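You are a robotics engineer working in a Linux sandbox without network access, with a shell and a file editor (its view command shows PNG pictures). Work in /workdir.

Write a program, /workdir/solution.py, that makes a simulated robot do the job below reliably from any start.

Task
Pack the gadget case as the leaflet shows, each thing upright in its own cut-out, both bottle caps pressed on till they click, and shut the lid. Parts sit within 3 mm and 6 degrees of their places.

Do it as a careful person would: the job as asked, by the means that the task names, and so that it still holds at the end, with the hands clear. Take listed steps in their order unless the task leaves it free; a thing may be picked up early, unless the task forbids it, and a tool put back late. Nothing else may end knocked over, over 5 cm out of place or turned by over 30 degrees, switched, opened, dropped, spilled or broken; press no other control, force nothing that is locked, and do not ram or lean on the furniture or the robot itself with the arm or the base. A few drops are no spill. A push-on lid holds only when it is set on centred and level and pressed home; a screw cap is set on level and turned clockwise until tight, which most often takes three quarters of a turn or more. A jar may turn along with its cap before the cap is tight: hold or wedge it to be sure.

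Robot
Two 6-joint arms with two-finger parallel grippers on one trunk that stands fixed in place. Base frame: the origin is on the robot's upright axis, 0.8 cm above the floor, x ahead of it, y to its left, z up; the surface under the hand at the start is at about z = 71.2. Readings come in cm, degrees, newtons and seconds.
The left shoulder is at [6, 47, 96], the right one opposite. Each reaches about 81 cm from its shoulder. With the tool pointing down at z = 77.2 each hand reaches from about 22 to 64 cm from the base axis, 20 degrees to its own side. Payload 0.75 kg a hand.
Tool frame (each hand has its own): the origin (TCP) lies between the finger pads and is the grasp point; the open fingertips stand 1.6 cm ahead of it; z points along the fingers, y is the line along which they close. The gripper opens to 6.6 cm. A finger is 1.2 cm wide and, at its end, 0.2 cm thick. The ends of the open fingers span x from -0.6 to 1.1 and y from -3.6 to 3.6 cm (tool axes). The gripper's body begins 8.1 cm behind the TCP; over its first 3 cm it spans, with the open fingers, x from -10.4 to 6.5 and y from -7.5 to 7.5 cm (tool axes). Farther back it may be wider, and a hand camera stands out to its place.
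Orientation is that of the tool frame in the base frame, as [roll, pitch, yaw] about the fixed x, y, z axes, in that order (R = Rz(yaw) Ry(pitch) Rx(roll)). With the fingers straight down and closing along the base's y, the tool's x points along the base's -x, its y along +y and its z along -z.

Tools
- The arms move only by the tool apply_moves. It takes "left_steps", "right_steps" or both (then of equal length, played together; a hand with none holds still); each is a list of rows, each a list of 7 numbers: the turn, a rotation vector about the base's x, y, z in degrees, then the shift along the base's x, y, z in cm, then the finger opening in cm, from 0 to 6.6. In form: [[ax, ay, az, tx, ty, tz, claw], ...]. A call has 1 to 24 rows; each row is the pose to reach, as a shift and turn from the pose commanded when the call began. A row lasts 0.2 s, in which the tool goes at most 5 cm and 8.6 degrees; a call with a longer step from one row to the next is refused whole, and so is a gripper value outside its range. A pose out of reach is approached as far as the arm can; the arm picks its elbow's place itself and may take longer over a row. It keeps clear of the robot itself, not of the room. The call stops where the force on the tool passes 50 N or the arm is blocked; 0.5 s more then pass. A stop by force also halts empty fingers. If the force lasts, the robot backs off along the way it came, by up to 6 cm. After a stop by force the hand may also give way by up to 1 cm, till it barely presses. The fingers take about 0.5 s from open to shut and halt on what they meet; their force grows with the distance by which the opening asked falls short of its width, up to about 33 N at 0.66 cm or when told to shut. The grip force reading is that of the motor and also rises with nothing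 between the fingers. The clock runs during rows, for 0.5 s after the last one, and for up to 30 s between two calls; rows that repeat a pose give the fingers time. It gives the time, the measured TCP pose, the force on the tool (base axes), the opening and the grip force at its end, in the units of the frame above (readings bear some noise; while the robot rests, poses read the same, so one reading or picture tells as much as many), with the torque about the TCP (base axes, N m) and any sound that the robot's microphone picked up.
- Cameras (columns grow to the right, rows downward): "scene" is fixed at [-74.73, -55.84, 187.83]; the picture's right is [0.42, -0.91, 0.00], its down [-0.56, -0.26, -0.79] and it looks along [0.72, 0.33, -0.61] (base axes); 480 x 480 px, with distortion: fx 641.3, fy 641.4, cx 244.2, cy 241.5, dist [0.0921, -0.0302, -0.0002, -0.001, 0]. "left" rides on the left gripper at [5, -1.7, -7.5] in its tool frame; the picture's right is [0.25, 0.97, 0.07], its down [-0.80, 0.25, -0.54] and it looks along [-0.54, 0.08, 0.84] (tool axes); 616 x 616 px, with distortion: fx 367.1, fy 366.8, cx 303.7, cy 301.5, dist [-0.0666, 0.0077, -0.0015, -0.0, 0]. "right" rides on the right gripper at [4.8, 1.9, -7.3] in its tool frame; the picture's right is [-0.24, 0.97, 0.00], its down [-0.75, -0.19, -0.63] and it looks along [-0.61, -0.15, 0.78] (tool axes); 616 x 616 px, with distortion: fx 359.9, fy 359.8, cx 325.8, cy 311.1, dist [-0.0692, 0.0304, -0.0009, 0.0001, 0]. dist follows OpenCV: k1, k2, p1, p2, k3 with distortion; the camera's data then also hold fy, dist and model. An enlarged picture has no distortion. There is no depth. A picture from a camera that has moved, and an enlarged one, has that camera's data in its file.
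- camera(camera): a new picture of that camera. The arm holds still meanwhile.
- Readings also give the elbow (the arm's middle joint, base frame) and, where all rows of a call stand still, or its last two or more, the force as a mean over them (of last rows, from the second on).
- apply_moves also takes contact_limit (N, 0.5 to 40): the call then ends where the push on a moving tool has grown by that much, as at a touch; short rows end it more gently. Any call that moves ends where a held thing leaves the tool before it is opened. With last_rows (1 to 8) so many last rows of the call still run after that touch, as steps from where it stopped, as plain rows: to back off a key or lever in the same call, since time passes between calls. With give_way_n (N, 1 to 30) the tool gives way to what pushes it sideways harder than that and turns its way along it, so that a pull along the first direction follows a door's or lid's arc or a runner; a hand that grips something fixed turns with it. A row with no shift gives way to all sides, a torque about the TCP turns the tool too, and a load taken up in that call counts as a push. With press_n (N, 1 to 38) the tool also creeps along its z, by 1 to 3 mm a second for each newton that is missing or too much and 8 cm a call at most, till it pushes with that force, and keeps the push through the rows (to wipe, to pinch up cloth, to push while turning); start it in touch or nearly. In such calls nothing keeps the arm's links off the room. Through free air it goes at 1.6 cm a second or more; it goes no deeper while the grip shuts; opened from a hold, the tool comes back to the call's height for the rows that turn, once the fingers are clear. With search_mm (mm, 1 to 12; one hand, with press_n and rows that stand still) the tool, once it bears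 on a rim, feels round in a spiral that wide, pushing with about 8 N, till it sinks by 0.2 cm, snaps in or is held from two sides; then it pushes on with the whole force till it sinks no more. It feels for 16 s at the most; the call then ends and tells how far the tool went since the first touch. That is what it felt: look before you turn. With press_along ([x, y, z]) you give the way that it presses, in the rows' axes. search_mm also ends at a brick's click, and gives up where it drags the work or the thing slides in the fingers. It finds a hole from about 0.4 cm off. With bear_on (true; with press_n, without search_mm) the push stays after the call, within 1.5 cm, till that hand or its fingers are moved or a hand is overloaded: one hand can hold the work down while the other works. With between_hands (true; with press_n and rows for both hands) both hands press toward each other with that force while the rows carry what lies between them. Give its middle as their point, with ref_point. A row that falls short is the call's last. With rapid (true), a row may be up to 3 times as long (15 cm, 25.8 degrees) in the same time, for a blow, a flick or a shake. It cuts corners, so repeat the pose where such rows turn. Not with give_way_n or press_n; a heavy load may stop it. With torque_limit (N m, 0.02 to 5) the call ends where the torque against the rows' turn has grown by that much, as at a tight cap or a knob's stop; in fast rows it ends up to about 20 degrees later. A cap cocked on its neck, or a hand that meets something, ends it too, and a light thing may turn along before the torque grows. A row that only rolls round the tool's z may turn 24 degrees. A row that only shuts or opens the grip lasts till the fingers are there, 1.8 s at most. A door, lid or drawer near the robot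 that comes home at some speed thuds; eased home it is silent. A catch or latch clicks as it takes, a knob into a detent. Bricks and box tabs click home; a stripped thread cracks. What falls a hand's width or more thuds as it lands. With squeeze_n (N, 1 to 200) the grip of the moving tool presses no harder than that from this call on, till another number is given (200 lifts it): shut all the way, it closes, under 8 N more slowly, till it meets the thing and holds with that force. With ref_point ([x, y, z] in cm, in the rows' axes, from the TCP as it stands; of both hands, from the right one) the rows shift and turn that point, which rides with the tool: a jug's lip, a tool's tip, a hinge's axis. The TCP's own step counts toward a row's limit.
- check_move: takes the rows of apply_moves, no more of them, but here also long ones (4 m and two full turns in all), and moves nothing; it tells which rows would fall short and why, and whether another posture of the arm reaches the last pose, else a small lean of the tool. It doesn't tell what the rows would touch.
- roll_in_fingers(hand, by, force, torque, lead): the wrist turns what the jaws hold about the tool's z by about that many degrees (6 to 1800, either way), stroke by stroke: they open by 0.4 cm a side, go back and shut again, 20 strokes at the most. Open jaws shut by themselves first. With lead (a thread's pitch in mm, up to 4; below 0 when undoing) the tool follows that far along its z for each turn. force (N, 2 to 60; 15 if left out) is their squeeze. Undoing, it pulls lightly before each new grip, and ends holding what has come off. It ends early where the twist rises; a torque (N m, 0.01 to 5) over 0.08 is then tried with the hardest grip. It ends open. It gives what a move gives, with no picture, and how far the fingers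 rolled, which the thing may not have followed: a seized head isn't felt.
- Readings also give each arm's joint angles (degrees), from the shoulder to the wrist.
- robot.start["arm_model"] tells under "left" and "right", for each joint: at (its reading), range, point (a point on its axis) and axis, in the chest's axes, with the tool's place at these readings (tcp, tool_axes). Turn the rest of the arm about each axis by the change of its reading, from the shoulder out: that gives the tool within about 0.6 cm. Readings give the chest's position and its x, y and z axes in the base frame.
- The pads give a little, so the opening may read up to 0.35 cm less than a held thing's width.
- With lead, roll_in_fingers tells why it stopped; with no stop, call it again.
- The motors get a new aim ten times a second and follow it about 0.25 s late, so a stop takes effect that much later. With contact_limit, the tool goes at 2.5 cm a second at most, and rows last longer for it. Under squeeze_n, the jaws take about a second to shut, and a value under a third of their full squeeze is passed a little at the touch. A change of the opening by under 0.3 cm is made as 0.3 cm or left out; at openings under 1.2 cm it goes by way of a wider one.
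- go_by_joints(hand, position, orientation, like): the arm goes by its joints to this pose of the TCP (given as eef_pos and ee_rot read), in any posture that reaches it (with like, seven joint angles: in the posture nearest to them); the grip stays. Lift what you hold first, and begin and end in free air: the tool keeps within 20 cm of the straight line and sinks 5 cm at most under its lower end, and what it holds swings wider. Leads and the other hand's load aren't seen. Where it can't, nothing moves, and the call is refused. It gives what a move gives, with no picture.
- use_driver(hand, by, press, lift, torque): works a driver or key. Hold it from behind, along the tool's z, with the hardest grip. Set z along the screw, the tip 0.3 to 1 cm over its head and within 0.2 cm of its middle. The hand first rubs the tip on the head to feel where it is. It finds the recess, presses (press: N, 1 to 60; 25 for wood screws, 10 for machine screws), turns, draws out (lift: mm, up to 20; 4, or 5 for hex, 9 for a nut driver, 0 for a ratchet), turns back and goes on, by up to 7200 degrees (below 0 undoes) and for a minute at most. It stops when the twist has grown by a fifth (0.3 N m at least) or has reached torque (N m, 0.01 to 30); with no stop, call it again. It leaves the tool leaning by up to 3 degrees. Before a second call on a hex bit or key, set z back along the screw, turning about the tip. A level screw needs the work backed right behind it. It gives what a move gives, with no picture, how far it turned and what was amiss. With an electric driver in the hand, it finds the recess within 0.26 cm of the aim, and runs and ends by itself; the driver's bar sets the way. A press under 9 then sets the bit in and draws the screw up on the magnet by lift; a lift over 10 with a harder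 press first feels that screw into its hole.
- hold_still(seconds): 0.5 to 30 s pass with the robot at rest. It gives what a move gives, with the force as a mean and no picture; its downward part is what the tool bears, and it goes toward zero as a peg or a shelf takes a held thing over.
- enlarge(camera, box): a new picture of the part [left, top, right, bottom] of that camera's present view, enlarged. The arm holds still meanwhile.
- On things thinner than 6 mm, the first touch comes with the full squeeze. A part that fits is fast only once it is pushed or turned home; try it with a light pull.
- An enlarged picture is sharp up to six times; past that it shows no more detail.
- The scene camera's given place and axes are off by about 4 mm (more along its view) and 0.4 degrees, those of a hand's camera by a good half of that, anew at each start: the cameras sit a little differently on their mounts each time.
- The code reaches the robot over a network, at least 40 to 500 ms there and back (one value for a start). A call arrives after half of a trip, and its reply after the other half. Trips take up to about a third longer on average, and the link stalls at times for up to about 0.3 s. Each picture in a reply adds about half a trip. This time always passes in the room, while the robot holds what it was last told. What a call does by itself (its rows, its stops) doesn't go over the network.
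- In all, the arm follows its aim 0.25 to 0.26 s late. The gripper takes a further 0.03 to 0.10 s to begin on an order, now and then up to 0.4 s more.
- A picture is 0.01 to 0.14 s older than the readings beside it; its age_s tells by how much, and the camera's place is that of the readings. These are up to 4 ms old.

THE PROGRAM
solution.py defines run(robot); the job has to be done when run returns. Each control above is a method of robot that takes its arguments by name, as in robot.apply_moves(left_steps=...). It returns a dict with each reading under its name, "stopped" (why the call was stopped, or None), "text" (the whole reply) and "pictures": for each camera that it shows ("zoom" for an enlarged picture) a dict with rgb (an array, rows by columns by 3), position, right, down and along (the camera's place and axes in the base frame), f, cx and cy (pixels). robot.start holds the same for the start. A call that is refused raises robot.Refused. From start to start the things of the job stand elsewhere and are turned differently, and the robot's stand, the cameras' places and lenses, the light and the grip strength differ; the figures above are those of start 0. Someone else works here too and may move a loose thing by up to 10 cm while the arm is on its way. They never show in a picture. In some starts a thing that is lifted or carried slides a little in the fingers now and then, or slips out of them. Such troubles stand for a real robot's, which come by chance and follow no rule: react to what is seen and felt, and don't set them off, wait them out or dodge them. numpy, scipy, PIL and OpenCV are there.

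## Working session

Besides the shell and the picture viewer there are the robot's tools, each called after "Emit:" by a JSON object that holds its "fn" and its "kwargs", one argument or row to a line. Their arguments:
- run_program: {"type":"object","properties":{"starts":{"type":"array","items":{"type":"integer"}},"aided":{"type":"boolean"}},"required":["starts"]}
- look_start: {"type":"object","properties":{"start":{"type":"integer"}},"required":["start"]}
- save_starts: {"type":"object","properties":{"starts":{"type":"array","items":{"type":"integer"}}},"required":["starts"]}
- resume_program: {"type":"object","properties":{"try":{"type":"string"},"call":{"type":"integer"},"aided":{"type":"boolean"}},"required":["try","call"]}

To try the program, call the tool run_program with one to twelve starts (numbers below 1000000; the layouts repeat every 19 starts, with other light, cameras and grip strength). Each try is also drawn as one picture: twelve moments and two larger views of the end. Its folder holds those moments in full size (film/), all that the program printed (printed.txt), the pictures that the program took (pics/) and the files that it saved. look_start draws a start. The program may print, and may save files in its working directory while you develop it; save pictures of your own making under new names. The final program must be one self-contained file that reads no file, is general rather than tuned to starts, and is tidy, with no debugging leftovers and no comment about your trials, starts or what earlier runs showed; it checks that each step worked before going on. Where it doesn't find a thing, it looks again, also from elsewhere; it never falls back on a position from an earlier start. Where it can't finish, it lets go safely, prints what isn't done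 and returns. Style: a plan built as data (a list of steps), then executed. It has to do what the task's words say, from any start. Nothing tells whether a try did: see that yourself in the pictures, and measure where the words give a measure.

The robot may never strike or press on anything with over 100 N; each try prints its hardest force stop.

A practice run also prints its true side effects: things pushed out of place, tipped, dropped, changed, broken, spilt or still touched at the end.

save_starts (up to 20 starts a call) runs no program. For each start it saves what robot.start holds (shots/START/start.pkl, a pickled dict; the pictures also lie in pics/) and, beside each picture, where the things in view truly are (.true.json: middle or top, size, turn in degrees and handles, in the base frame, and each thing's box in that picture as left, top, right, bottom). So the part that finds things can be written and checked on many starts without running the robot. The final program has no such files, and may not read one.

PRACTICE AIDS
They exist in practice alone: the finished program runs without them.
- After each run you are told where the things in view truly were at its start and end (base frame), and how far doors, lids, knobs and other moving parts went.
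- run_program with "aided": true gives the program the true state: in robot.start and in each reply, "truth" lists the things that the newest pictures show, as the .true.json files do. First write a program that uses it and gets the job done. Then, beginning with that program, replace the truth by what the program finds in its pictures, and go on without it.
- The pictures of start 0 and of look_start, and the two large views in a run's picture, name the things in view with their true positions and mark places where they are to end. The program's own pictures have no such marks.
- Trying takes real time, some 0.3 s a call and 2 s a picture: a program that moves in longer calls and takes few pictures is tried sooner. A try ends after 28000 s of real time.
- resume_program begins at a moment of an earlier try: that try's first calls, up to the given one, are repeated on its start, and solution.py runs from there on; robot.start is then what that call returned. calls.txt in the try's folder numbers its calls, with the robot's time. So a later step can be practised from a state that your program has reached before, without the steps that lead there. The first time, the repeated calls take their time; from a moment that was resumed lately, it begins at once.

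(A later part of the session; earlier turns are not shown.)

```bash
cd /workdir && cat src/f_scene.py
```

```text
# ---------------------------------------------------------------- knowing where things are

SURE = 0.42


def likelier(close, wide):
    """The fit that kept close to what was expected, unless the free one is clearly better."""
    return wide if wide.match > close.match + 0.02 + 0.5 / (wide.seen + 1) else close


class Scene:
    """What is known of the things on the bed, and the looking that keeps it true."""

    def __init__(self, robot):
        self.arms = [Arm(robot, "left"), Arm(robot, "right")]
        self.arms[1].partner, self.arms[0].partner = self.arms
        self.calibration = Calibration(self.arms)
        self.things = make_things()
        self.case, self.lid = make_case(self.things), Lid()
        self.insert = self.things["insert"] = make_insert(self.things)
        self.insert.belongs(self.case, (-4.2, 0, 3.72), 1.3)
        self.things["gold cap"].belongs(self.things["cologne"], (0, 0, 5.28), 1.22)
        self.things["blue cap"].belongs(self.things["mist bottle"], (0, 0, 4.97), 1.23)
        self.case_anchor = None
        self.trays = []
        # Whim grows with each trouble: it gives other ways a turn, and eases the demands.
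        self.random, self.whim = np.random.default_rng(0), 0.

    @property
    def bed(self):
        return self.calibration.bed

    def bodies(self, *left_out):
        return [body for body in (self.case, self.lid, *self.things.values())
                if body.local is not None and body not in left_out]

    def loose(self, *left_out):
        return [thing for thing in self.bodies(self.case, self.lid, *left_out) if not thing.is_packed]

    def is_in_case(self, thing):
        return (abs((inv(self.case.pose) @ thing.pose)[:2, 3]) < self.case.size[:2] / 2 + 1).all()

    def obstacles(self, height, *left_out):
        """The bodies over a floor that lies so high over the bed."""
        return Obstacles(self.bodies(*left_out) + self.trays, self.bed + height)

    def home(self, arm):
        return arm.angles(pose(26, 42 * arm.side, 104) @ FINGERS_DOWN)

    def travel(self, arm, goal):
        """Takes an arm to these readings over the tops of the things, the other one out of its way."""
        other = arm.partner
        if abs(other.q - self.home(other)).max() > 5 and abs(goal - self.home(arm)).max() > 5:
            self.travel(other, self.home(other))
        balls, lowest = arm.bulk(), arm.lowest(arm.pose)
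        if lowest < self.bed + TALLEST + 0.5:
            arm.glide(raised(arm.pose, self.bed + TALLEST + ROOM - lowest))
        for q in route(arm, goal, self.obstacles(TALLEST, arm.load), balls):
            arm.swing(q)

    def view_from(self, arm, target, turn=0., slope=20., distance=30., flipped=False):
        """A view of the target from as near the wanted side as the arm can get.

        The sight is turned from the arm's own direction and slopes away from straight down."""
        reach = (target - arm.shoulder[:3, 3])[:2]
        yaw = math.degrees(math.atan2(reach[1], reach[0])) + turn * arm.side
        sight = arm.mount[:3, :3] @ (0, -0.29, 0.957)
        hand = FINGERS_DOWN @ pose(yaw=180 * flipped, pitch=math.degrees(math.asin(-sight[0])))
        obstacles = self.obstacles(TALLEST + 1)
        arm.claw, balls = WIDE_OPEN, arm.balls(WIDE_OPEN) + (0, 0, 0, 1.5)
        changes = product(range(-60, 61, 15), range(-20, 41, 5), range(-8, 13, 4))
        for more_yaw, more_slope, farther in sorted(changes, key=lambda c: norm(np.divide(c, (15, 5, 3)))):
            tool = (pose(*target, yaw + more_yaw, -slope - more_slope) @ hand
                    @ pose(*-arm.mount[:3, 3] - (distance + farther) * sight))
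            q = arm.solve(tool)
            if leeway(q) > 3 and tool[0, 3] > 20 and obstacles.clearance(arm.true_frames(q), balls) > 1:
                self.travel(arm, q)
                return arm.look()
        raise Trouble(f"the {arm.name} arm finds nowhere to look from")

    def views_of(self, target, distance):
        """Views from three sides, never quite the same ones."""
        arm = self.arms[int(target[1] < 0)]
        sides = self.random.normal(((60, 28), (0, 12), (-55, 25)), (8, 2))
        return (self.view_from(arm, target, turn, slope, distance) for turn, slope in sides)

    def measure_mount(self, arm):
        """Finds where the camera sits on the hand from the fingertips before a light ground."""
        found = []
        for stray in range(1, 13):
            x, y = self.random.normal((39, 24), min(stray, 5))
            arm.open(3 + stray % 2)
            self.travel(arm, arm.angles(pose(x, y * arm.side, 102, pitch=12) @ FINGERS_DOWN))
            view = arm.look()
            view.camera, view.open[4:-4, 4:-4] = arm.mount, 1
            fit = view.fit(Fingers(arm.opening), np.eye(4), spread(np.eye(4), 0.3, 0.03, arm.mount))
            if fit.match > 0.8 - 0.02 * stray:
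                if any(norm((fit.pose - other)[:3, 3]) < 0.1 for other in found):
                    arm.mount = inv(fit.pose) @ arm.mount
                    arm.open(WIDE_OPEN)
                    return
                found.append(fit.pose)
        raise Trouble(f"the {arm.name} camera does not show its fingers")

    def note_case(self, view, fit):
        """Takes in a sighting of the case, and brings the view in line with what was learnt."""
        self.case_anchor = self.case_anchor or self.calibration.new_anchor(fit.pose)
        self.calibration.add(view, self.case, fit, self.case_anchor)
        for _ in range(3):
            self.calibration.improve()
        self.case.put(self.calibration.anchored(self.case_anchor))
        view.camera = view.arm.camera(view.q)

    def search_case(self, view, centre, reach, doubt):
        turns = [pose(z=z, yaw=yaw) for yaw in range(-60, 61, 5) for z in (-doubt, 0, doubt)]
        fits = [view.fit(self.case, guess, spread(guess, 0.5 * doubt + 0.3, (doubt, doubt, 3)), self.bodies(self.case))
                for guess in sweep([view], self.case, turns, centre, reach, 0.8, 4)]
        return max((fit for fit in fits if fit.match > 0.5 and fit.seen > 40),
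                   key=lambda fit: fit.match, default=None)

    def lid_angle(self, views, angles):
        frames = [self.lid.opened(self.case.pose, angle) for angle in angles]
        for view in views:
            view.camera = view.arm.camera(view.q)
        score = [sum(view.scores(frame, self.lid.edges(frame, view.eye), frame[None], 0.3)[0]
                     for view in views) for frame in frames]
        self.lid.turn_to(self.case, angles[np.argmax(score)])

    def calibrate(self, arm):
        """Shows the case to the arm's camera from several sides."""
        self.measure_mount(arm)
        views = []
        for turn, slope, distance, flipped in ((35, 28, 42, False), (50, 35, 24, False),
                                               (0, 30, 26, False), (-30, 25, 28, False),
                                               (45, 12, 28, True), (40, 45, 38, False)):
            known = self.case.local is not None
            centre = self.case.pose[:3, 3] if known else np.array([46, 0, self.bed])
            view = self.view_from(arm, centre - (2, 0, 0), turn, slope, distance if known else 44, flipped)
            fit = None
            if known:
                doubt = 1 if views else 3
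                fit = view.fit(self.case, self.case.pose,
                               spread(self.case.pose, 0.3 * doubt, doubt, arm.true_frames(arm.q)[5]))
            if not (fit and fit.match > 0.5):
                fit = self.search_case(view, centre, 20, 2.5)
                self.case_anchor = None if fit else self.case_anchor
            if fit:
                self.note_case(view, fit)
                views.append(view)
                self.lid_angle(views, np.arange(85, 135.))
        if len(views) < 4:
            raise Trouble(f"the {arm.name} camera does not find the case")

    def near(self, frame, body):
        """The bodies that may hide one at this place."""
        return [other for other in self.bodies(body)
                if norm((other.pose - frame)[:2, 3]) < 6 + 0.6 * (body.size.max() + other.size.max())]

    def note_thing(self, thing, frame, fits, parent=None):
        """Takes in sightings of a thing, and turns it the way round that its mark has shown."""
        if thing.mark:
            for view, fit in fits:
                clear = np.array([view.legible(thing, way) for way in thing.ways_round(fit.pose)])
                thing.votes += np.nan_to_num(clear - (0.05 if thing.is_round else 0.12))
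            ways = thing.ways_round(frame)
            thing.choice = np.argmax(thing.votes + 0.1 * ways[:, 2, 2] + 0.02 * np.eye(len(ways))[thing.choice])
            frame = ways[thing.choice]
        thing.put(frame, parent)
        if not thing.is_held:
            thing.note_seat()

    def has_room(self, thing, frame):
        """Whether a thing that stands on a tray there is clear of the other bodies."""
        return all((abs(moved(inv(other.pose), frame[:3, 3]))[:2] > other.size[:2] / 2).any()
                   for other in self.bodies(self.lid, thing))

    def merit(self, thing, fits):
        """How well outline, hue and mark suit the thing in some views."""
        match = sum(fit.seen * fit.match * min(1, 0.6 + view.hue_share(thing, fit.pose)) for view, fit in fits)
        marks = [1]
        if thing.mark and not (thing.is_round or thing.has_fallen):
            marks = [view.legible(thing, way) for view, fit in fits for way in thing.ways_round(fit.pose)]
        return (match / (sum(fit.seen for _, fit in fits) + 0.3 * thing.size.sum())
                - max(0, 0.2 - np.nan_to_num(marks).max()))

    def candidates(self, thing, views, centre, reach):
        """Places round the centre where the views agree that the thing stands: (merit, thing, fits)."""
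        step = 360 if thing.is_round else 90 / math.ceil(thing.size[0] / 2 + 4)
        turns = [pose(yaw=yaw) for yaw in np.arange(0, 360 if thing is self.insert else 180, step)]
        grid, found = (0.6 if thing is self.insert else 0.35), []
        for view in views:
            for guess in sweep([view], thing, turns, centre, reach, grid, 3):
                if not self.has_room(thing, guess) or any(
                        merit > 0.6 and norm((fits[0][1].pose - guess)[:3, 3]) < 1 for merit, _, fits in found):
                    continue
                first = view.fit(thing, guess, spread(guess, (grid, grid, 0.05), (0.3, 0.3, 5)))
                if first.match < 0.42:
                    continue
                doubt, others = spread(first.pose, (0.15, 0.15, 0.05), (0.3, 0.3, 1)), self.near(guess, thing)
                fits = [(other, other.fit(thing, first.pose, doubt, others)) for other in views]
                fits = sorted((f for f in fits if f[1].seen), key=lambda f: f[1].match * f[1].seen)
                if fits:
                    found.append((self.merit(thing, fits), thing, fits))
        return found

    def adopt(self, candidates):
        """Notes where the missing things stand, the clearest first."""
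        for merit, thing, fits in sorted(candidates, key=lambda entry: -entry[0]):
            if merit > 0.45 and thing.local is None and self.has_room(thing, fits[-1][1].pose):
                thing.votes, thing.choice = 0, 0
                self.note_thing(thing, fits[-1][1].pose, fits)

    def settle(self, thing, views, guess, shift, turn):
        """Merit, pose and fits of a thing that lies within so many cm and degrees of the guess."""
        doubt = spread(guess, shift, turn, pose(*moved(guess, thing.size * (0, 0, 0.5))))
        frame, fits = locate(views, thing, guess, doubt, self.near(guess, thing))
        return self.merit(thing, fits), frame, fits

    def examine(self, thing):
        """Finds from three sides, enlarged, just how a thing lies; forgets its place if it is not there."""
        case, views = self.case if self.is_in_case(thing) else None, []
        for view in self.views_of(thing.middle, 20 + thing.size.max() / 2):
            if case and (fit := self.sight(case, view, case.pose, 0.2, 0.5)).match > SURE:
                view.camera = case.pose @ inv(fit.pose) @ view.camera
            views.append(view.arm.zoom(view, thing.at(thing.points)))
        ways = [self.settle(thing, views, way, 0.35, 5) for way in thing.ways_round(thing.pose)]
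        thing.votes += 2 * np.array([merit for merit, _, _ in ways])
        thing.choice = np.argmax(thing.votes)
        merit, frame, fits = ways[thing.choice]
        thing.put(None)
        if merit > 0.58 - 0.05 * self.whim:
            self.note_thing(thing, frame, fits, case)

    def find_fallen(self, thing, views, centre, least_merit):
        """Notes where a thing lies that may have come to rest on anything, any way up."""
        grid, step, steepest = (0.8, 9, 30) if thing is self.insert else (0.45, 18, 90 * len(thing.solids))
        turns = []
        for pitch in range(0, steepest + 1, step):
            spins = 1 if thing.is_round or not pitch % 180 else 2 + 2 * round(4 * math.sin(math.radians(pitch)))
            turns += [pose(yaw=yaw, pitch=pitch) @ pose(yaw=spin * 360 / min(2, len(thing.alike)) / spins)
                      for spin in range(spins) for yaw in range(0, 360, step)]
        found = [self.settle(thing, views, guess, grid, step / 2)
                 for guess in sweep(views, thing, turns, centre, 20, grid, 6, Relief(self, thing))]
        for merit, frame, _ in sorted(found, key=lambda entry: -entry[0])[:2]:
            if merit > least_merit and thing.local is None:
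                thing.votes, thing.choice = 0, 0
                thing.put(frame)
                self.examine(thing)

    def survey(self):
        """Calibrates the arms, then finds the things on the trays either side of the case."""
        sides = []
        for arm in self.arms:
            self.calibrate(arm)
            centre = moved(self.case.pose, np.array([-2, 31. * arm.side, Tray.FLOOR]))
            sides.append(([self.view_from(arm, centre, turn, slope, 37)
                           for turn, slope in ((65, 28), (0, 12), (-65, 25))], centre))
        for view in sides[0][0]:
            view.camera = view.arm.camera(view.q)
        for group in ([self.insert], self.things.values()):
            self.adopt([found for thing in group if thing.local is None for views, centre in sides
                        for found in self.candidates(thing, views, np.r_[centre[:2], self.bed + Tray.FLOOR], 24)])
        self.trays = [self.find_tray(views, centre) for views, centre in sides]

    def find_tray(self, views, centre):
        """The tray round the things near the centre: the four lines that lie best on edges."""
        feet = np.vstack([centre] + [thing.at(thing.points) for thing in self.loose()
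                                     if norm(thing.middle - centre) < 30])
        middle = pose(*(feet.min(0) + feet.max(0))[:2] / 2, self.bed + 0.7, heading(self.case.pose))
        line = Edges(np.outer(np.arange(-20, 21), (0, 0.5, 0)), np.array([0, 1, 0]), np.zeros(41), np.ones(41))
        for view in views:
            view.cover(self.case.sized(self.case.pose), [self.case.hull], 5)

        def side(yaw):
            frame = middle @ pose(yaw=yaw)
            ways = max(9, moved(inv(frame), feet)[:, 0].max()) + np.arange(0.4, 9, 0.15)
            poses = np.array([frame @ pose(way) for way in ways])
            score = sum(view.scores(poses[10], line, poses, 0.25) for view in views) - 0.05 * ways
            return score.max(), ways[score.argmax()]

        yaw = max(range(-35, 36), key=lambda yaw: sum(side(yaw + turn)[0] for turn in range(0, 360, 90)))
        back, left, front, right = (side(yaw + turn)[1] for turn in range(0, 360, 90))
        return Tray(middle @ pose(yaw=yaw) @ pose((back - front) / 2, (left - right) / 2, -0.7),
                    back + front, left + right, views[0].arm.side)

    def sight(self, body, view, guess, shift, turn):
        """The fit of a body that is likely at the guess, else within so many cm and degrees of it."""
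        return likelier(*(view.fit(body, guess, view.sway(guess) + share ** 2 * spread(guess, shift, turn),
                                   self.near(guess, body)) for share in (0.15, 1)))

    def check_case(self, view):
        """Brings the case's place up to date, from more views if this one does not show it there."""
        guess, is_open = pose(*self.case.pose[:2, 3], self.bed, heading(self.case.pose)), self.lid.angle > 85
        body = self.case if is_open else Shell(self.case, self.lid, self.lid.angle)
        fit = self.sight(body, view, guess, (0.4, 0.4, 0.1), (0, 0, 1.5))
        if fit.match > SURE - 0.2 * min(self.whim, 0.75) or fit.seen < 7:
            self.case.put(fit.pose if fit.seen > 10 else self.case.pose)
            return
        (self.find_case if is_open else self.check_lid)(view.arm.partner if view.arm.load else view.arm)
        raise Trouble("the case had to be found again")

    def find_case(self, arm):
        """Looks at the whole of the open case, which may have been moved."""
        centre = np.r_[self.case.pose[:2, 3], self.bed]
        for turn, slope in ((35, 25), (0, 20), (70, 30)):
            fit = self.search_case(self.view_from(arm, centre + (0, 0, 3), turn, slope, 38), centre, 14, 0.3)
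            if fit:
                self.case.put(fit.pose)
                return
        self.check_lid(arm)

    def check_lid(self, arm):
        """Finds the case's place and the lid's angle from their outline, seen from two sides."""
        centre = np.r_[self.case.pose[:2, 3], self.bed]
        views = [self.view_from(arm, centre + (0, 0, 8), turn, slope, 40)
                 for turn, slope in self.random.normal(((40, 25), (-20, 35)), (5, 2))]
        turns = [pose(yaw=heading(self.case.pose) + yaw) for yaw in range(-35, 36, 5)]

        def tried(angle, guess):
            doubt = spread(guess, (0.7, 0.7, 0.03), (0.05, 0.05, 3))
            frame, fits = locate(views, Shell(self.case, self.lid, angle), guess, doubt, ())
            match = sum(fit.match * fit.seen for _, fit in fits) / (20 + sum(fit.seen for _, fit in fits))
            if angle < 62:
                match -= np.mean([view.patchiness(self.lid, self.lid.opened(frame, angle)) for view in views])
            return match, angle, frame

        found = [tried(angle, guess) for angle in range(0, 121, 7)
                 for guess in sweep(views, Shell(self.case, self.lid, angle), turns, centre, 12, 0.8, 1)]
        _, angle, frame = max(found, key=lambda entry: entry[0], default=(0, 0, self.case.pose))
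        match, angle, frame = max((tried(near, frame) for near in range(max(0, angle - 5), angle + 6)),
                                  key=lambda entry: entry[0])
        if match < SURE:
            raise Trouble("the case is not to be seen")
        self.case.put(frame)
        self.lid.turn_to(self.case, angle)

    def shows(self, view, thing):
        """Whether the view shows the thing about where it was, or nothing of that place; notes where."""
        tilt = 3 if thing.parent or thing.has_fallen else 0.2
        fit = self.sight(thing, view, thing.pose, (0.5, 0.5, 0.15 + 0.05 * tilt), (tilt, tilt, 4))
        if self.merit(thing, [(view, fit)]) < SURE:
            return fit.seen < 0.7 * thing.size.sum() and fit.match > SURE or fit.seen < 0.3 * thing.size.sum()
        self.note_thing(thing, fit.pose, [(view, fit)], thing.parent)
        return True

    def shows_load(self, view):
        """Whether the view shows the held thing; notes how it sits in the fingers."""
        arm, thing = view.arm, view.arm.load
        guess, pads = arm.pose @ arm.hold, arm.pose @ pose(*Fingers.PAD)
        close, wide, loose = (view.fit(thing, guess, spread(guess, (slide, 0.08, slide), turns, pads))
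                              for slide, turns in ((0.13, (1.5, 2, 2)), (0.5, (1.5, 8, 2)), (0.6, (12, 18, 5))))
        fit = likelier(close, wide)
        fit = loose if loose.match > max(fit.match, SURE + 0.1) + 0.12 else fit
        if fit.match < SURE + 0.1:
            return False
        self.note_thing(thing, fit.pose, [(view, fit)], arm)
        if norm(untwist(inv(arm.hold) @ thing.local) * (1, 1, 1, 3, 3, 3)) > 0.5:
            arm.hold = thing.local
            raise Trouble(f"the {thing.name} has slid in the fingers")
        return True

    def strike_known(self, views):
        """Takes the known bodies' edges out of the views; forgets things that should show but do not."""
        sightings = {body: [(view, self.sight(body, view, body.pose, (0.5, 0.5, 0.15), (1, 1, 3))) for view in views]
                     for body in (self.case, self.lid, *self.loose())}
        for body, fits in sightings.items():
            if body.seat and sum(fit.seen for _, fit in fits) > 2 * body.size.sum() and self.merit(body, fits) < 0.3:
                body.put(None)
            else:
                for view, fit in fits:
                    view.strike(fit.pose, body.edges(fit.pose, view.eye, self.near(fit.pose, body)))

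    def search(self, thing):
        """Looks for a thing, upright or fallen, round where it was last, on the trays and round the case."""
        places = [tray.at(np.array([x, 0, 0])) for tray in self.trays for x in (-7, 7)] + [self.case.middle]
        if thing.last_place is not None:
            last = thing.last_place[:3, 3]
            places = sorted(places + [last], key=lambda place: norm(place - last))
        for has_fallen, place in product((thing.has_fallen, not thing.has_fallen), places):
            centre, thing.has_fallen = np.r_[place[:2], self.bed + Tray.FLOOR], has_fallen
            views = list(self.views_of(centre, 32))
            if has_fallen:
                self.find_fallen(thing, views, centre, 0.6)
            self.strike_known(views)
            if not has_fallen:
                self.adopt(self.candidates(thing, views, centre, 16))
            elif thing.local is None:
                self.find_fallen(thing, views, centre, 0.45)
            if thing.local is not None:
                return
        raise Trouble(f"the {thing.name} is not to be found")
```

```bash
cd /workdir && cat src/b_bodies.py; cat t37.py t13.py rec.py
```

```text
# ---------------------------------------------------------------- the things' shapes

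# side: +1 where the outside of the line is the lighter, -1 where it is the darker, else 0.
# owners: solids that cannot hide the line. through: openings that the sight must pass.
Line = namedtuple("Line", "loop side weight owners through", defaults=(0, 1., (), ()))
Edges = namedtuple("Edges", "points directions side weight")
# What tells which way round a thing is: light (+1) or dark (-1) ink on its top, or on its side at z.
Mark = namedtuple("Mark", "text ink x height width z", defaults=(None,))


class Stop(namedtuple("Stop", "holder local depth")):
    """A place to set something down, in a holder's unscaled frame or the room's, and its depth."""

    @property
    def pose(self):
        if self.holder is None:
            return self.local
        return self.holder.pose @ pose(*self.local[:3, 3] * (Body.scale - 1)) @ self.local


class Body:
    """A rigid shape with its origin in the middle of its foot. All share one scale."""

    scale = 0.96
    spacing = 0.35
    cut_outs, is_soft = (), False
    # One that has fallen may lie any way up. One that was dropped is yet to be taken up again.
    has_fallen = was_dropped = False
    # The turns that leave the outline about as it is, what speaks for each, and the one believed.
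    alike, votes, choice = FACES[:1], 0, 0

    def __init__(self, name, solids, creases=()):
        self.name, self.solids, self.creases = name, solids, creases
        self.points = np.concatenate([solid.points for solid in solids])
        self.size = np.ptp(self.points, axis=0)
        self.parent = self.local = self.last_place = self.seat = None
        self.contents, self.has_clicked = [], False

    @property
    def pose(self):
        if self.is_packed:
            return self.seat.pose
        return self.local if self.parent is None else self.parent.pose @ self.local

    def put(self, frame, parent=None):
        """Notes where the body is (None: unknown) and what it rides on."""
        if self.local is not None:
            self.last_place = self.pose
        self.parent = parent
        self.local = frame if parent is None else inv(parent.pose) @ frame

    @property
    def is_packed(self):
        return self.seat is not None and self.local is self.seat.local

    @property
    def is_stuck(self):
        """Whether it stands part of the way down into its seat."""
        x, y, z = (inv(self.seat.pose) @ self.pose)[:3, 3]
        return not (self.is_held or self.was_dropped) and math.hypot(x, y) < 0.3 and 0 < z < self.seat.depth - 0.4

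    @property
    def is_held(self):
        return isinstance(self.parent, Arm)

    def belongs(self, holder, place, depth):
        self.seat = Stop(holder, pose(*place), depth)
        holder.contents.append(self)

    def note_seat(self):
        """Counts the body as packed if it has sunk into its seat all round, the right way round."""
        if self.seat.holder.local is not None and not self.was_dropped:
            off = inv(self.seat.pose) @ self.pose
            foot = moved(off, ring(self.size, 0, 0))[:, 2]
            askew = min(abs((heading(off) - yaw + 180) % 360 - 180) for yaw in self.same)
            if (norm(off[:2, 3]) < 0.45 and max(askew, lean(off)) < 10
                    and max(abs(foot) if self.is_soft else foot) < 0.45):
                self.parent, self.local = self.seat.holder, self.seat.local

    def family(self):
        """The body and all that is packed in it."""
        return [self] + [kin for thing in self.contents if thing.is_packed for kin in thing.family()]

    @property
    def middle(self):
        return self.at(self.size * (0, 0, 0.5))

    def sized(self, frame):
        return frame * (self.scale, self.scale, self.scale, 1)

    def at(self, points):
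        """Where points of the unscaled shape are in the room."""
        return moved(self.sized(self.pose), points)

    def ways_round(self, frame):
        """The poses that give about the same outline as this one."""
        middle = pose(z=self.size[2] * self.scale / 2)
        return np.array([frame @ middle @ inv(self.alike[self.choice]) @ turn @ inv(middle)
                         for turn in self.alike if self.has_fallen or turn[2, 2] > 0.5])

    def lines(self, eye):
        return ([Line(solid.silhouette(eye), owners=[solid]) for solid in self.solids]
                + [Line(loop, weight=0.3) for loop in self.creases])

    def edges(self, frame, eye, others=()):
        """Points on the lines that show from the eye when the body stands at the frame."""
        own_eye = moved(inv(self.sized(frame)), eye)
        lines = self.lines(own_eye)
        samples = [along(line.loop, self.spacing) for line in lines]
        points, directions = (np.concatenate(column) for column in zip(*samples))
        source = np.repeat(range(len(lines)), [len(p) for p, _ in samples])
        shown = np.ones(len(points), bool)
        for k, line in enumerate(lines):
            for opening in line.through:
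                shown[source == k] &= opening.hides(own_eye, 2 * samples[k][0] - own_eye, 0.005)
        for solid in self.solids:
            owned = np.array([solid in line.owners for line in lines])[source]
            shown &= owned | ~solid.hides(own_eye, points, -0.04)
        for other in others:
            back = inv(other.sized(other.pose))
            for solid in other.solids:
                there = moved(back @ self.sized(frame), points[shown])
                shown[shown] = ~solid.hides(moved(back, eye), there, 0.03)
        side, weight = np.array([(line.side, line.weight) for line in lines])[source[shown]].T
        return Edges(points[shown] * self.scale, directions[shown], side, weight)


class Thing(Body):
    """Something to pack. Its axes are those of the case when it is packed.

    same: the turns about its upright axis that make no difference."""

    def __init__(self, name, colour, solids, crease=None, mark=None, same=(0,)):
        super().__init__(name, solids, [] if crease is None else [crease])
        self.colour, self.mark, self.same, self.is_round = colour, mark, same, len(same) > 4
        self.handle = max(solids, key=lambda solid: np.ptp(solid.points[:, 0]))
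        turns = [FACES[0], FACES[5]] if self.is_round else [
            pose(yaw=yaw) @ face for face in FACES for yaw in range(0, 360, 90)]
        self.alike = [turn for turn in turns if abs(abs(moved(turn, self.size)) - self.size).max() < 0.25]


def box_thing(name, colour, size, radius, *more, **details):
    crease = ring(size, radius, size[2] - 0.22 * radius, inset=0.22 * radius)
    return Thing(name, colour, [pebble(size, 0, size[2], radius), *more], crease, **details)


def round_thing(name, colour, top, *solids, mark=None):
    crease = ring((top[0], top[0]), top[0], top[1])
    return Thing(name, colour, list(solids), crease, mark, range(0, 360, 15))


class CutOut:
    """A light-floored hole with a bevelled mouth in a slab of dark foam."""

    def __init__(self, thing, foam, x, y, floor):
        self.thing, self.foam, self.place = thing, foam, np.array([x, y, floor])
        self.top = foam.points[:, 2].max()
        radius, play = (thing.size[0] / 2, 0.055) if thing.is_round else (-1, 0.07)
        self.rings = [ring(thing.size, radius, z, (x, y), -wider) for z, wider in
                      ((floor, play), (self.top - 0.27, play), (self.top, play + 0.18))]
        self.openings = [Solid(loop) for loop in self.rings]

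    def lines(self):
        light = [Line(loop, -1, 1., [self.foam], self.openings[:k] + self.openings[k + 1:])
                 for k, loop in enumerate(self.rings)]
        return light + [Line(self.rings[1], 0, 0.15, [self.foam], self.openings[2:]),
                        Line(self.rings[2], 0, 0.15, [self.foam])]


class Holder(Body):
    """A dark body with cut-outs: the case or its insert."""

    spacing = 0.45
    colour, mark, same, is_round = None, None, (0,), False

    def __init__(self, name, hull, solids, creases, cut_outs, handle=None):
        super().__init__(name, solids, creases)
        self.hull, self.cut_outs, self.handle, self.is_soft = hull, cut_outs, handle, bool(handle)
        for cut_out in cut_outs:
            cut_out.thing.belongs(self, cut_out.place, cut_out.top - cut_out.place[2])

    def lines(self, eye):
        lines = [Line(self.hull.silhouette(eye), int(self.parent is None), 0.6, self.solids)]
        lines += [Line(loop, weight=0.2) for loop in self.creases]
        if self.handle:
            lines.append(Line(self.handle.silhouette(eye), owners=[self.handle]))
        for cut_out in self.cut_outs:
            if not cut_out.thing.is_packed:
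                lines += cut_out.lines()
        return lines

    def edges(self, frame, eye, others=()):
        """Its own edges and those of all that is packed in it."""
        family = self.family()
        if len(family) == 1:
            edges = super().edges(frame, eye, others)
            if not self.is_held:
                return edges
            # A grip on the tab squashes all of the foam along the line between the pads.
            true = abs(edges.directions @ self.local[1, :3]) > 0.95
            return Edges(*(column[true] for column in edges))
        eye, parts = moved(self.pose @ inv(frame), eye), []
        for body in family:
            rest = [other for other in dict.fromkeys((*family, *others)) if other is not body]
            edges, inside = Body.edges(body, body.pose, eye, rest), inv(self.pose) @ body.pose
            parts.append((moved(inside, edges.points), edges.directions @ inside[:3, :3].T,
                          edges.side, edges.weight * (1 if body is self else 0.4)))
        return Edges(*map(np.concatenate, zip(*parts)))


class Lid(Body):
    """The case's lid, its origin on the hinge. It has a light lining and a pull tab."""

    spacing = 0.6
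    HINGE = np.array([9.76, 0, 5.03])

    def __init__(self):
        size, at = (19.2, 26.8), (-9.6, 0)
        self.hull = prism(size, 0.82, [(0.3, 0), (0, 0.3), (0, 3.55), (0.25, 3.8)], at)
        self.tab = block((1.3, 4.9), 0.3, 0.9, (-19.8, 0))
        walls = [block((0.34, 26), 0.1, 3.5, (x, 0)) for x in (-0.2, -19)]
        walls += [block((18.4, 0.34), 0.1, 3.5, (-9.6, y)) for y in (-13.2, 13.2)]
        super().__init__("lid", [self.tab, block((18.7, 26.3), 3.5, 3.8, at)] + walls)
        self.lining, self.mouth = ring((16.87, 24.49), 0, 3.46, at), ring(size, 0.82, 0, at, 0.25)
        self.angle = None

    def lines(self, eye):
        return [Line(self.hull.silhouette(eye), 1, 0.5, self.solids[1:]),
                Line(self.tab.silhouette(eye), 0, 1., [self.tab]),
                Line(self.lining[::-1], -1, 1., self.solids if eye[2] < 0 else (), [Solid(self.mouth)])]

    def opened(self, case_pose, angle):
        return case_pose @ pose(*self.HINGE * self.scale, pitch=angle)

    def turn_to(self, case, angle):
        self.angle = angle
        self.put(self.opened(case.pose, angle), case)


class Shell(Body):
    """The dark outline that the case has together with its lid at an angle."""

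    spacing, colour = 0.6, None

    def __init__(self, case, lid, angle):
        super().__init__("shell", [case.hull])
        self.parts = [(case.hull, np.eye(4)), (lid.hull, inv(pose(*lid.HINGE, pitch=angle)))]

    def edges(self, frame, eye, others=()):
        eye, outlines = moved(inv(self.sized(frame)), eye), []
        for (hull, into_hull), (other, into_other) in (self.parts, self.parts[::-1]):
            points, directions = along(moved(inv(into_hull), hull.silhouette(moved(into_hull, eye))), self.spacing)
            outer = ~other.hides(moved(into_other, eye), moved(into_other, 3 * points - 2 * eye), 0)
            outlines.append((points[outer] * self.scale, directions[outer], *np.ones((2, outer.sum()))))
        return Edges(*map(np.concatenate, zip(*outlines)))


class Tray(Body):
    """A tray, with a fence beyond its outer side that stands for the room's other things."""

    scale = 1.
    FLOOR, RIM = 0.27, 0.9

    def __init__(self, frame, length, width, side):
        rims = [block((0.3, width), 0, self.RIM, (x * length / 2, 0)) for x in (-1, 1)]
        rims += [block((length, 0.3), 0, self.RIM, (0, y * width / 2)) for y in (-1, 1)]
        fence = block((40, 10), 0, 18, (8, side * (width / 2 + 10.5)))
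        fence.certainty = 0.05
        super().__init__("tray", [block((length, width), 0, self.FLOOR), *rims, fence])
        self.put(frame)


def make_things():
    mouse = prism((8.4, 5.2), 2.03, [(0, 0), (0, 1.88), (0.3, 2.3), (1.2, 2.67), (2.2, 2.8)])
    things = [
        box_thing("battery bank", (47, 138, 144), (8.4, 4.2, 2.4), 0.5,
                  mark=Mark("5000", 1, 1.23, 1.13, 3.2)),
        box_thing("folding charger", (220, 217, 220), (5.8, 3.6, 2.6), 0.4,
                  mark=Mark("30 W", -1, 0.9, 0.85, 2.7)),
        box_thing("fast charger", (190, 155, 52), (4.2, 2.8, 2.6), 0.43,
                  mark=Mark("20 W", -1, 0.63, 0.68, 2.15)),
        Thing("mouse", (142, 140, 145), [mouse], mark=Mark("|", -1, 1.82, 1.4, 0.45)),
        round_thing("cologne", (140, 90, 43), (3, 4.97),
                    drum(3, 0, 5.28, (0.27, 0.3)), drum(1.2, 5.28, 6.5, (0.17, 0.35))),
        round_thing("lip balm", (182, 130, 142), (1.9, 6.5), drum(1.9, 0, 6.6, (0.05, 0.05)),
                    mark=Mark("_", -1, 0, 0.07, 0.8, 4.62)),
        box_thing("adaptor", (69, 143, 79), (3.2, 3.2, 5.2), 0.31,
                  mark=Mark("* *", -1, 0, 0.8, 2), same=(0, 180)),
        round_thing("flashlight", (141, 50, 45), (2.23, 6.8),
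                    drum(2.4, 0, 5.28), drum(2.7, 5.28, 6.8), mark=Mark(".", 1, 0, 2.23, 2.23)),
        box_thing("mist bottle", (66, 74, 125), (2.2, 3.6, 4.97), 0.3,
                  drum(1.2, 4.97, 6.2, (0.17, 0.35)), same=(0, 180)),
        box_thing("earbud case", (132, 101, 168), (5.8, 4.4, 2.4), 0.93,
                  mark=Mark("_", -1, 1.2, 0.1, 2.4)),
        box_thing("card reader", (208, 208, 206), (5.6, 2.2, 2), 0.2,
                  mark=Mark("CARD", -1, 0.13, 0.48, 1.68)),
        round_thing("cable reel", (221, 212, 190), (4.4, 1.97),
                    drum(4.4, 0, 2.1, (0.13, 0.13)), drum(1.77, 2.1, 2.25),
                    mark=Mark(".", -1, 0, 1.77, 1.77)),
        box_thing("mint tin", (137, 85, 64), (5, 3, 2), 0.42,
                  mark=Mark("MINTS", 1, 0.73, 0.65, 2.35)),
        round_thing("gold cap", (155, 118, 46), (1.92, 1.7), drum(2.2, 0, 1.7, (0.14, 0.14))),
        round_thing("blue cap", (50, 67, 132), (1.62, 1.7), drum(1.9, 0, 1.7, (0.14, 0.14)))]
    return {thing.name: thing for thing in things}


def make_case(things):
    size = (19.2, 26.8)
    front, back = block((10.1, 26.1), 0, 1.58, (-4.2, 0)), block((8.1, 26.1), 0, 2.77, (5.2, 0))
    divider = block((0.36, 26), 0, 4.51, (0.98, 0))
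    walls = [block((0.34, 25.6), 0, 4.85, (x, 0)) for x in (-9.39, 9.39)]
    walls += [block((18, 0.34), 0, 4.85, (0, y)) for y in (-13.19, 13.19)]
    posts = [block((1.1, 1.1), 0, 3.72, at) for at in product((-8.65, 0.15), (-12.5, 12.5))]
    rows = [(front, -4.19, {"battery bank": 8.85, "folding charger": 2.91,
                            "fast charger": -2.33, "mouse": -8.37}),
            (back, 5.21, {"cologne": 9.99, "lip balm": 5.085, "adaptor": 0.285,
                         "flashlight": -4.89, "mist bottle": -9.81})]
    cut_outs = [CutOut(things[name], foam, x, y, 0.4)
                for foam, x, row in rows for name, y in row.items()]
    creases = [ring((0.36, 26), 0, 4.51, (0.98, 0)), ring(size, 0.82, 4.92, inset=0.32)]
    hull = prism(size, 0.82, [(0, 0.13), (0, 4.56), (0.3, 4.9)])
    return Holder("case", hull, [front, back, divider] + walls + posts, creases, cut_outs)


def make_insert(things):
    foam = block((9.82, 25.83), 0.3, 1.1)
    tab = pebble((5, 1), 1, 4, 0.35, (0, 0.08))
    row = {"earbud case": 9.23, "card reader": 3.96, "cable reel": -4.6, "mint tin": -10.18}
    cut_outs = [CutOut(things[name], foam, 0, y, 0.3) for name, y in row.items()]
    return Holder("insert", foam, [foam, tab], [], cut_outs, tab)


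class Fingers(Body):
    """The two fingers in the tool's frame: their tips, then their roots."""

    scale, spacing = 1., 0.15
    TIP, PAD, HALF_END = np.array([(0.36, 0, 1.55), (0.33, 0, 0.95), (0.48, 0.16, 0)])
    # Cross-sections: z, the span in x, the span outward from the opening.
    TIPS = [(1.55, (-0.12, 0.84), (0, 0.16)), (-3, (-1.72, 1.78), (0.43, 2.09))]
    ROOTS = [(-2.2, (-1.6, 1.9), (0.25, 1.85)), (-4, (-2.2, 3.3), (0.4, 2.5)),
             (-5.8, (-2.6, 3.1), (0.55, 2.7)), (-8, (-1.8, 2), (0.7, 2.6))]

    def __init__(self, opening):
        super().__init__("fingers", [
            Solid([(x, side * (opening / 2 + y), z) for z, xs, ys in part for x in xs for y in ys])
            for part in (self.TIPS, self.ROOTS) for side in (1, -1)])

    def lines(self, eye):
        return [Line(tip.silhouette(eye), 1, 1., self.solids) for tip in self.solids[:2]]

    def edges(self, frame, eye, others=()):
        edges = super().edges(frame, eye, others)
        return Edges(*(column[edges.points[:, 2] > -0.9] for column in edges))
# plan for a thing at its last examined pose: t37.py RUN name call
from off import *
import time
run,name,n=sys.argv[1],sys.argv[2],int(sys.argv[3]);S,L=scene(run,n);_,OV=load(run.replace('_','_start'));t=[x for k,x in S.things.items() if k.startswith(name)][0]
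F=max([f for f in OV[n] if f[0]==t.name],key=lambda f:f[1]);t.has_fallen=True;t.put(F[3],S.case)
if len(sys.argv)>4: t.put(t.ways_round(t.pose)[int(sys.argv[4])],S.case)
print((inv(S.case.pose)@t.pose).round(2))
for S.whim in (0,.5,1.5):
    t0=time.time();c,g=best_way(S,t);print(S.whim,round(c,1),g and (g.arm.name,(inv(S.case.pose)@t.pose@g.tool)[:3,1:].T.round(2).tolist(),g[2:]),'%.0fs'%(time.time()-t0))
from dev import *
import re,sys,time,os
ORDER=['battery bank','mouse','folding charger','fast charger','mist bottle','adaptor','cologne','flashlight','lip balm','blue cap','gold cap','insert','earbud case','mint tin','card reader','cable reel']
def mk(run):
    D=cached(run);start=pickle.load(open(f'shots/{run.split("start")[1]}/start.pkl','rb'));S=Scene(type('R',(),dict(start=start)));Body.scale=D['scale'];S.calibration.values[1]=D['bed'];S.case.put(D['case']);S.lid.put(S.lid.opened(S.case,105),S.case)
    f=f'cache/found_{run}.pkl'
    if not os.path.exists(f):
        vs=list(D['SV']);S.view_from=lambda *a:vs.pop(0);S.calibrate=lambda a:0
        for v in vs: v.arm=type('A',(),dict(camera=lambda q,c=v.camera:c))
        S.survey();pickle.dump(({n:t.pose for n,t in S.things.items()},S.trays),open(f,'wb'))
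    P,S.trays=pickle.load(open(f,'rb'))
    for n in P: S.things[n].put(P[n])
    return S
def mk2(k):
    T={}
    for f in glob.glob(f'shots/{k}/pics/*.true.json'):
        J=json.load(open(f));J=J['things'] if isinstance(J,dict) else J
        T.update({TN.get(t['name'],t['name']):t for t in J})
    S=Scene(type('R',(),dict(start=pickle.load(open(f'shots/{k}/start.pkl','rb')))));C=tpose(T['case']);Body.scale=T['case']['size'][0]/26.8;S.calibration.values[1]=C[2,3];S.case.put(C);S.lid.put(S.lid.opened(S.case,105),S.case)
    for n,t in S.things.items(): t.put(tpose(T[n]) if n in T else pose(0,-60)@C)
    for sd in(1,-1): S.trays.append(np.concatenate([moved(t.sized(t.pose),t.points) for n,t in S.things.items() if n in T and (t.pose-C)[1,3]*sd>0]))
    S.hulls=S.trays;S.trays=[]
    for h,sd in zip(S.hulls,(1,-1)):
        yaw=heading(S.case.pose) if sd>0 else (heading(S.insert.pose)+90)%180-90;p=moved(pose(yaw=-yaw),h);lo,hi=p.min(0)-.8,p.max(0)+.8
        S.trays.append(Tray(pose(yaw=yaw)@pose(*(lo+hi)[:2]/2,S.bed),*(hi-lo)[:2],sd))
    S.absent=[n for n in S.things if n not in T];return S

def shuffle(S,rnd):
    """another layout: things at random places in the trays' hulls"""
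    T=[t for t in S.things.values() if t is not S.insert];back=inv(S.case.pose)
    def rect(t,f,m): return ((float(f[0,3]),float(f[1,3])),tuple(float(x) for x in t.size[:2]*t.scale+m),heading(f))
    done=[rect(S.insert,S.insert.pose,1.6)]
    for t in sorted(T,key=lambda t:-t.size[0]*t.size[1]):
        for k in range(5000):
            tr=S.hulls[rnd.integers(2)];h=cv2.convexHull(np.float32(tr[:,:2]));p=rnd.uniform(tr.min(0),tr.max(0));f=pose(p[0],p[1],S.bed+Tray.FLOOR,rnd.uniform(0,360));r=rect(t,f,1.6)
            if cv2.pointPolygonTest(h,(float(p[0]),float(p[1])),True)>t.size[:2].min()/2 and not any(cv2.rotatedRectangleIntersection(r,d)[0] for d in done): break
        t.put(f);done.append(r)
    S.absent=[]
class Dry(Packer):
    def __init__(s,S): s.scene,s.moved_aside,s.out=S,set(),[]
    def pick_up(s,t,g):
        a=g.arm;T=t.pose@g.tool;s.out.append('%s:%s%d'%(t.name[:3],a.name[0].upper(),round(180-lean(T))));a.q=a.solve(T);a.opening=g.width;t.put(t.pose,a);a.load=t
    def set_down(s,t,st):
        t.parent.load=None;t.put(st.pose);s.out[-1]+='>%d'%round(180-lean(st.pose@inv(s.last))) if 0 else ''
        if st.depth>.5: t.parent,t.local=t.seat.holder,t.seat.local
        else: s.out[-1]+=('t' if st.holder is None else 'c')+('_' if lean(st.pose)>5 else '')
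if __name__=='__main__':
  for run in eval(sys.argv[1]):
    S=mk2(run%19);t0=time.time();P=Dry(S)
    if run>=19: shuffle(S,np.random.default_rng(run))
    for n in S.absent: t=S.things[n];t.put(pose(30,0,S.bed+.27));t.put(min(relay_stops(S,t,FACES[:1]),key=lambda st:crowding(S,st)).pose)
    for names in (ORDER[:4],ORDER[4:9],ORDER[9:10],ORDER[10:11],ORDER[11:12],ORDER[12:]):
        try: P.pack(*names)
        except Trouble as e:
            P.out.append('FAIL(%s)'%e)
            for n in names: t=S.things[n];t.parent,t.local=t.seat.holder,t.seat.local
            for a in S.arms: a.load=None
    print(run,S.case.pose[:2,3].round(),'%.0fs'%(time.time()-t0),len(P.out),' '.join(o for k,o in enumerate(P.out) if 'FAIL' in o or re.search('[45]\\d',o) or sum(x[:3]==o[:3] for x in P.out)>2 or o[-1]=='t' and P.out[k+1][:3]!=o[:3]),flush=True)


# ======== development recorder (not part of the final program)
import pickle as _pk, time as _time, traceback as _tb
np.set_printoptions(suppress=True);_LOG=[];_NOTES=[];_OV={}
def note(*a):
    _NOTES.append('[%d] '%(len(_LOG)-1)+' '.join(str(np.round(x,2)) if isinstance(x,(np.ndarray,float,np.floating)) else str(x) for x in a))
class _Rec:
    def __init__(s,r): s._r=r;s.start=_RESUME or r.start;s.Refused=r.Refused;s._add('start',{},s.start)
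    def _add(s,name,kw,r):
        d=dict(r);d['pictures']={c:{**{k:v for k,v in p.items() if k!='rgb'},'png':cv2.imencode('.png',p['rgb'])[1]} for c,p in r.get('pictures',{}).items()}
        _LOG.append((name,kw,d))
        snd=[l for l in r['text'].split('\n') if l.lower().startswith(('sound','heard')) or 'thud' in l or 'click' in l or 'out of reach' in l] if name!='start' else []
        if snd or r.get('stopped'): note('REPLY',r.get('stopped'),snd)
    def __getattr__(s,name):
        def call(**kw):
            try: r=getattr(s._r,name)(**kw)
            except s._r.Refused as e: _LOG.append((name,kw,str(e)));note('REFUSED',name,e);raise
            s._add(name,kw,r);return r
        return call
_look=Arm.look;_fit=View.fit;_run=run
def _look2(s):
    v=_look(s);v.n=len(_LOG)-1;return v
def _fit2(s,body,guess,cov,others=(),*a,**k):
    f=_fit(s,body,guess,cov,others,*a,**k);d=untwist(inv(guess)@f.pose);n=getattr(s,'n',0)
    note('   fit v%d'%n,body.name,'m%.2f s%.0f'%(f.match,f.seen),(f.pose-guess)[:3,3],np.degrees(d[3:]).round(1))
    e=body.edges(f.pose,s.eye,others);_OV.setdefault(n,[]).append((body.name,f.match,np.float32(s.project(f.pose,e.points)),f.pose,guess,s.camera,Body.scale));return f
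def _wrap(cls,name,before=None,after=None):
    f=getattr(cls,name)
    def g(*a,**k):
        if before: before(*a,**k)
        r=f(*a,**k)
        if after: after(r,*a,**k)
        return r
    setattr(cls,name,g)
import sys as _sys
def _followed(r,a,path,push=0):
    W=a.true_frames(path[-1])[6];p=a.load.local[:3,3] if a.load else Fingers.TIP;R=_LOG[-1][2]
    note(' ',_sys._getframe(2).f_code.co_name[:2],a.name[0],'miss',moved(a.pose,p)-moved(W,p),np.degrees(untwist(a.pose@inv(W))[3:]).round(1),'F',np.round(R[a.name+'_wrist_force']),'w',a.opening,*(['push',push] if push else []))
_wrap(Arm,'follow',after=_followed)
_wrap(Arm,'bear_down',after=lambda r,a,p:note('  bd',a.name[0],'F',np.round(a.force),'push',p))
for _n in ('open','shut'): _wrap(Arm,_n,after=lambda r,a,*x,**k:note('  grip',a.claw,'->',a.opening,_LOG[-1][2][a.name+'_grasp_force']))
_wrap(Packer,'pick_up',before=lambda s,t,g:note('PICK',t.name,g.arm.name,t.pose[:3,3],'w',g.width,'tool z',(t.pose@g.tool)[:3,2],'x',(t.pose@g.tool)[:3,0]))
_wrap(Packer,'set_down',before=lambda s,t,st:note('PUT',t.name,st.holder and st.holder.name,st.local[:3,3],round(heading(st.local)),'depth',st.depth))
def _checkpoint(s,name=''):
    arms=s.scene.arms;r=arms[0].robot
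    for a in arms: a.robot=None
    _STATES[len(_LOG)-1]=(name,_pk.dumps((Body.scale,s.scene.calibration.values,[(a.mount,a.errors,a.aim,a.claw) for a in arms],[(t.pose,*np.ptp(t.solids[0].points,axis=0)[:2],np.sign(t.solids[-1].points[0,1])) for t in s.scene.trays],s.scene.lid.angle,{b.name:(b.pose,b.is_packed,b.has_clicked) for b in s.scene.bodies()})))
    for a in arms: a.robot=r
    note('STEP',name)
_STATES={};_TROUBLES=[]
_wrap(Packer,'persist',before=lambda s,*a:_checkpoint(s,_sys._getframe(2).f_code.co_name))
_PRINT=print
def print(*a):
    if a[0]!=' ': _PRINT(*a)
_wrap(Lid,'turn_to',after=lambda r,s,c,a:note('LID',a))
_wrap(Packer,'press',before=lambda s,b,*a:note('PRESS',b.name))
def _trouble(s,*a): Exception.__init__(s,*a);note('TROUBLE',*a);_TROUBLES.append('%d %s'%(len(_LOG)-1,a[0]))
Trouble.__init__=_trouble
def resume(run,n):
    global _RESUME
    L,_=_pk.load(open(f'/workdir/runs/{run}/log.pkl','rb'));st=_pk.loads(_pk.load(open(f'/workdir/runs/{run}/states.pkl','rb'))[n][1])
    while 'left_eef_pos' not in L[n][2]: n-=1
    _RESUME={**L[n][2],'pictures':{c:{**p,'rgb':cv2.imdecode(p['png'],1)} for c,p in L[0][2]['pictures'].items()}};del L
    def restore(s):
        S=s.scene;Body.scale,v,A,S.trays,S.lid.angle,B=st;S.calibration.values=v[:62];S.trays=[Tray(*t) for t in S.trays]
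        for a,x in zip(S.arms,A): a.mount,a.errors,a.aim,a.claw=x
        S.case.put(B['case'][0]);S.lid.put(B['lid'][0],S.case)
        for k,t in S.things.items():
            if k in B:
                t.put(B[k][0]);t.has_clicked=B[k][2] if len(B[k])>2 else k=='gold cap'
                if B[k][1]: t.parent,t.local=t.seat.holder,t.seat.local
    PLAN[0]=(restore,)
_RESUME=None
_wrap(Arm,'zoom',after=lambda v,*a:setattr(v,'n',len(_LOG)-1))
_wrap(Scene,'examine',before=lambda s,t:note('EXAMINE',t.name,t.pose[:3,3]),after=lambda r,s,t:note('EXAMINED',t.local is not None and (t.pose[:3,3].round(2),round(lean(t.pose)),round(heading(t.pose)),t.is_packed),t.votes))
_wrap(Scene,'search',before=lambda s,t:note('SEARCH',t.name))
Arm.look=_look2;View.fit=_fit2
def run(robot):
    t0=_time.time();c0=_time.process_time()
    try: _run(_Rec(robot))
    except Trouble: pass
    except Exception: print(_tb.format_exc()[-200:]);note(_tb.format_exc())
    print(' | '.join(_TROUBLES)[:700]);_pk.dump(_STATES,open('states.pkl','wb'))
    print('calls',len(_LOG),'pics',sum(l[0]=='camera' for l in _LOG),'real %.0f cpu %.0f mem %d'%(_time.time()-t0,_time.process_time()-c0,__import__('resource').getrusage(0).ru_maxrss/1000))
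    _pk.dump((_LOG,_OV),open('log.pkl','wb'));open('notes.txt','w').write('\n'.join(_NOTES)+'\n')
```

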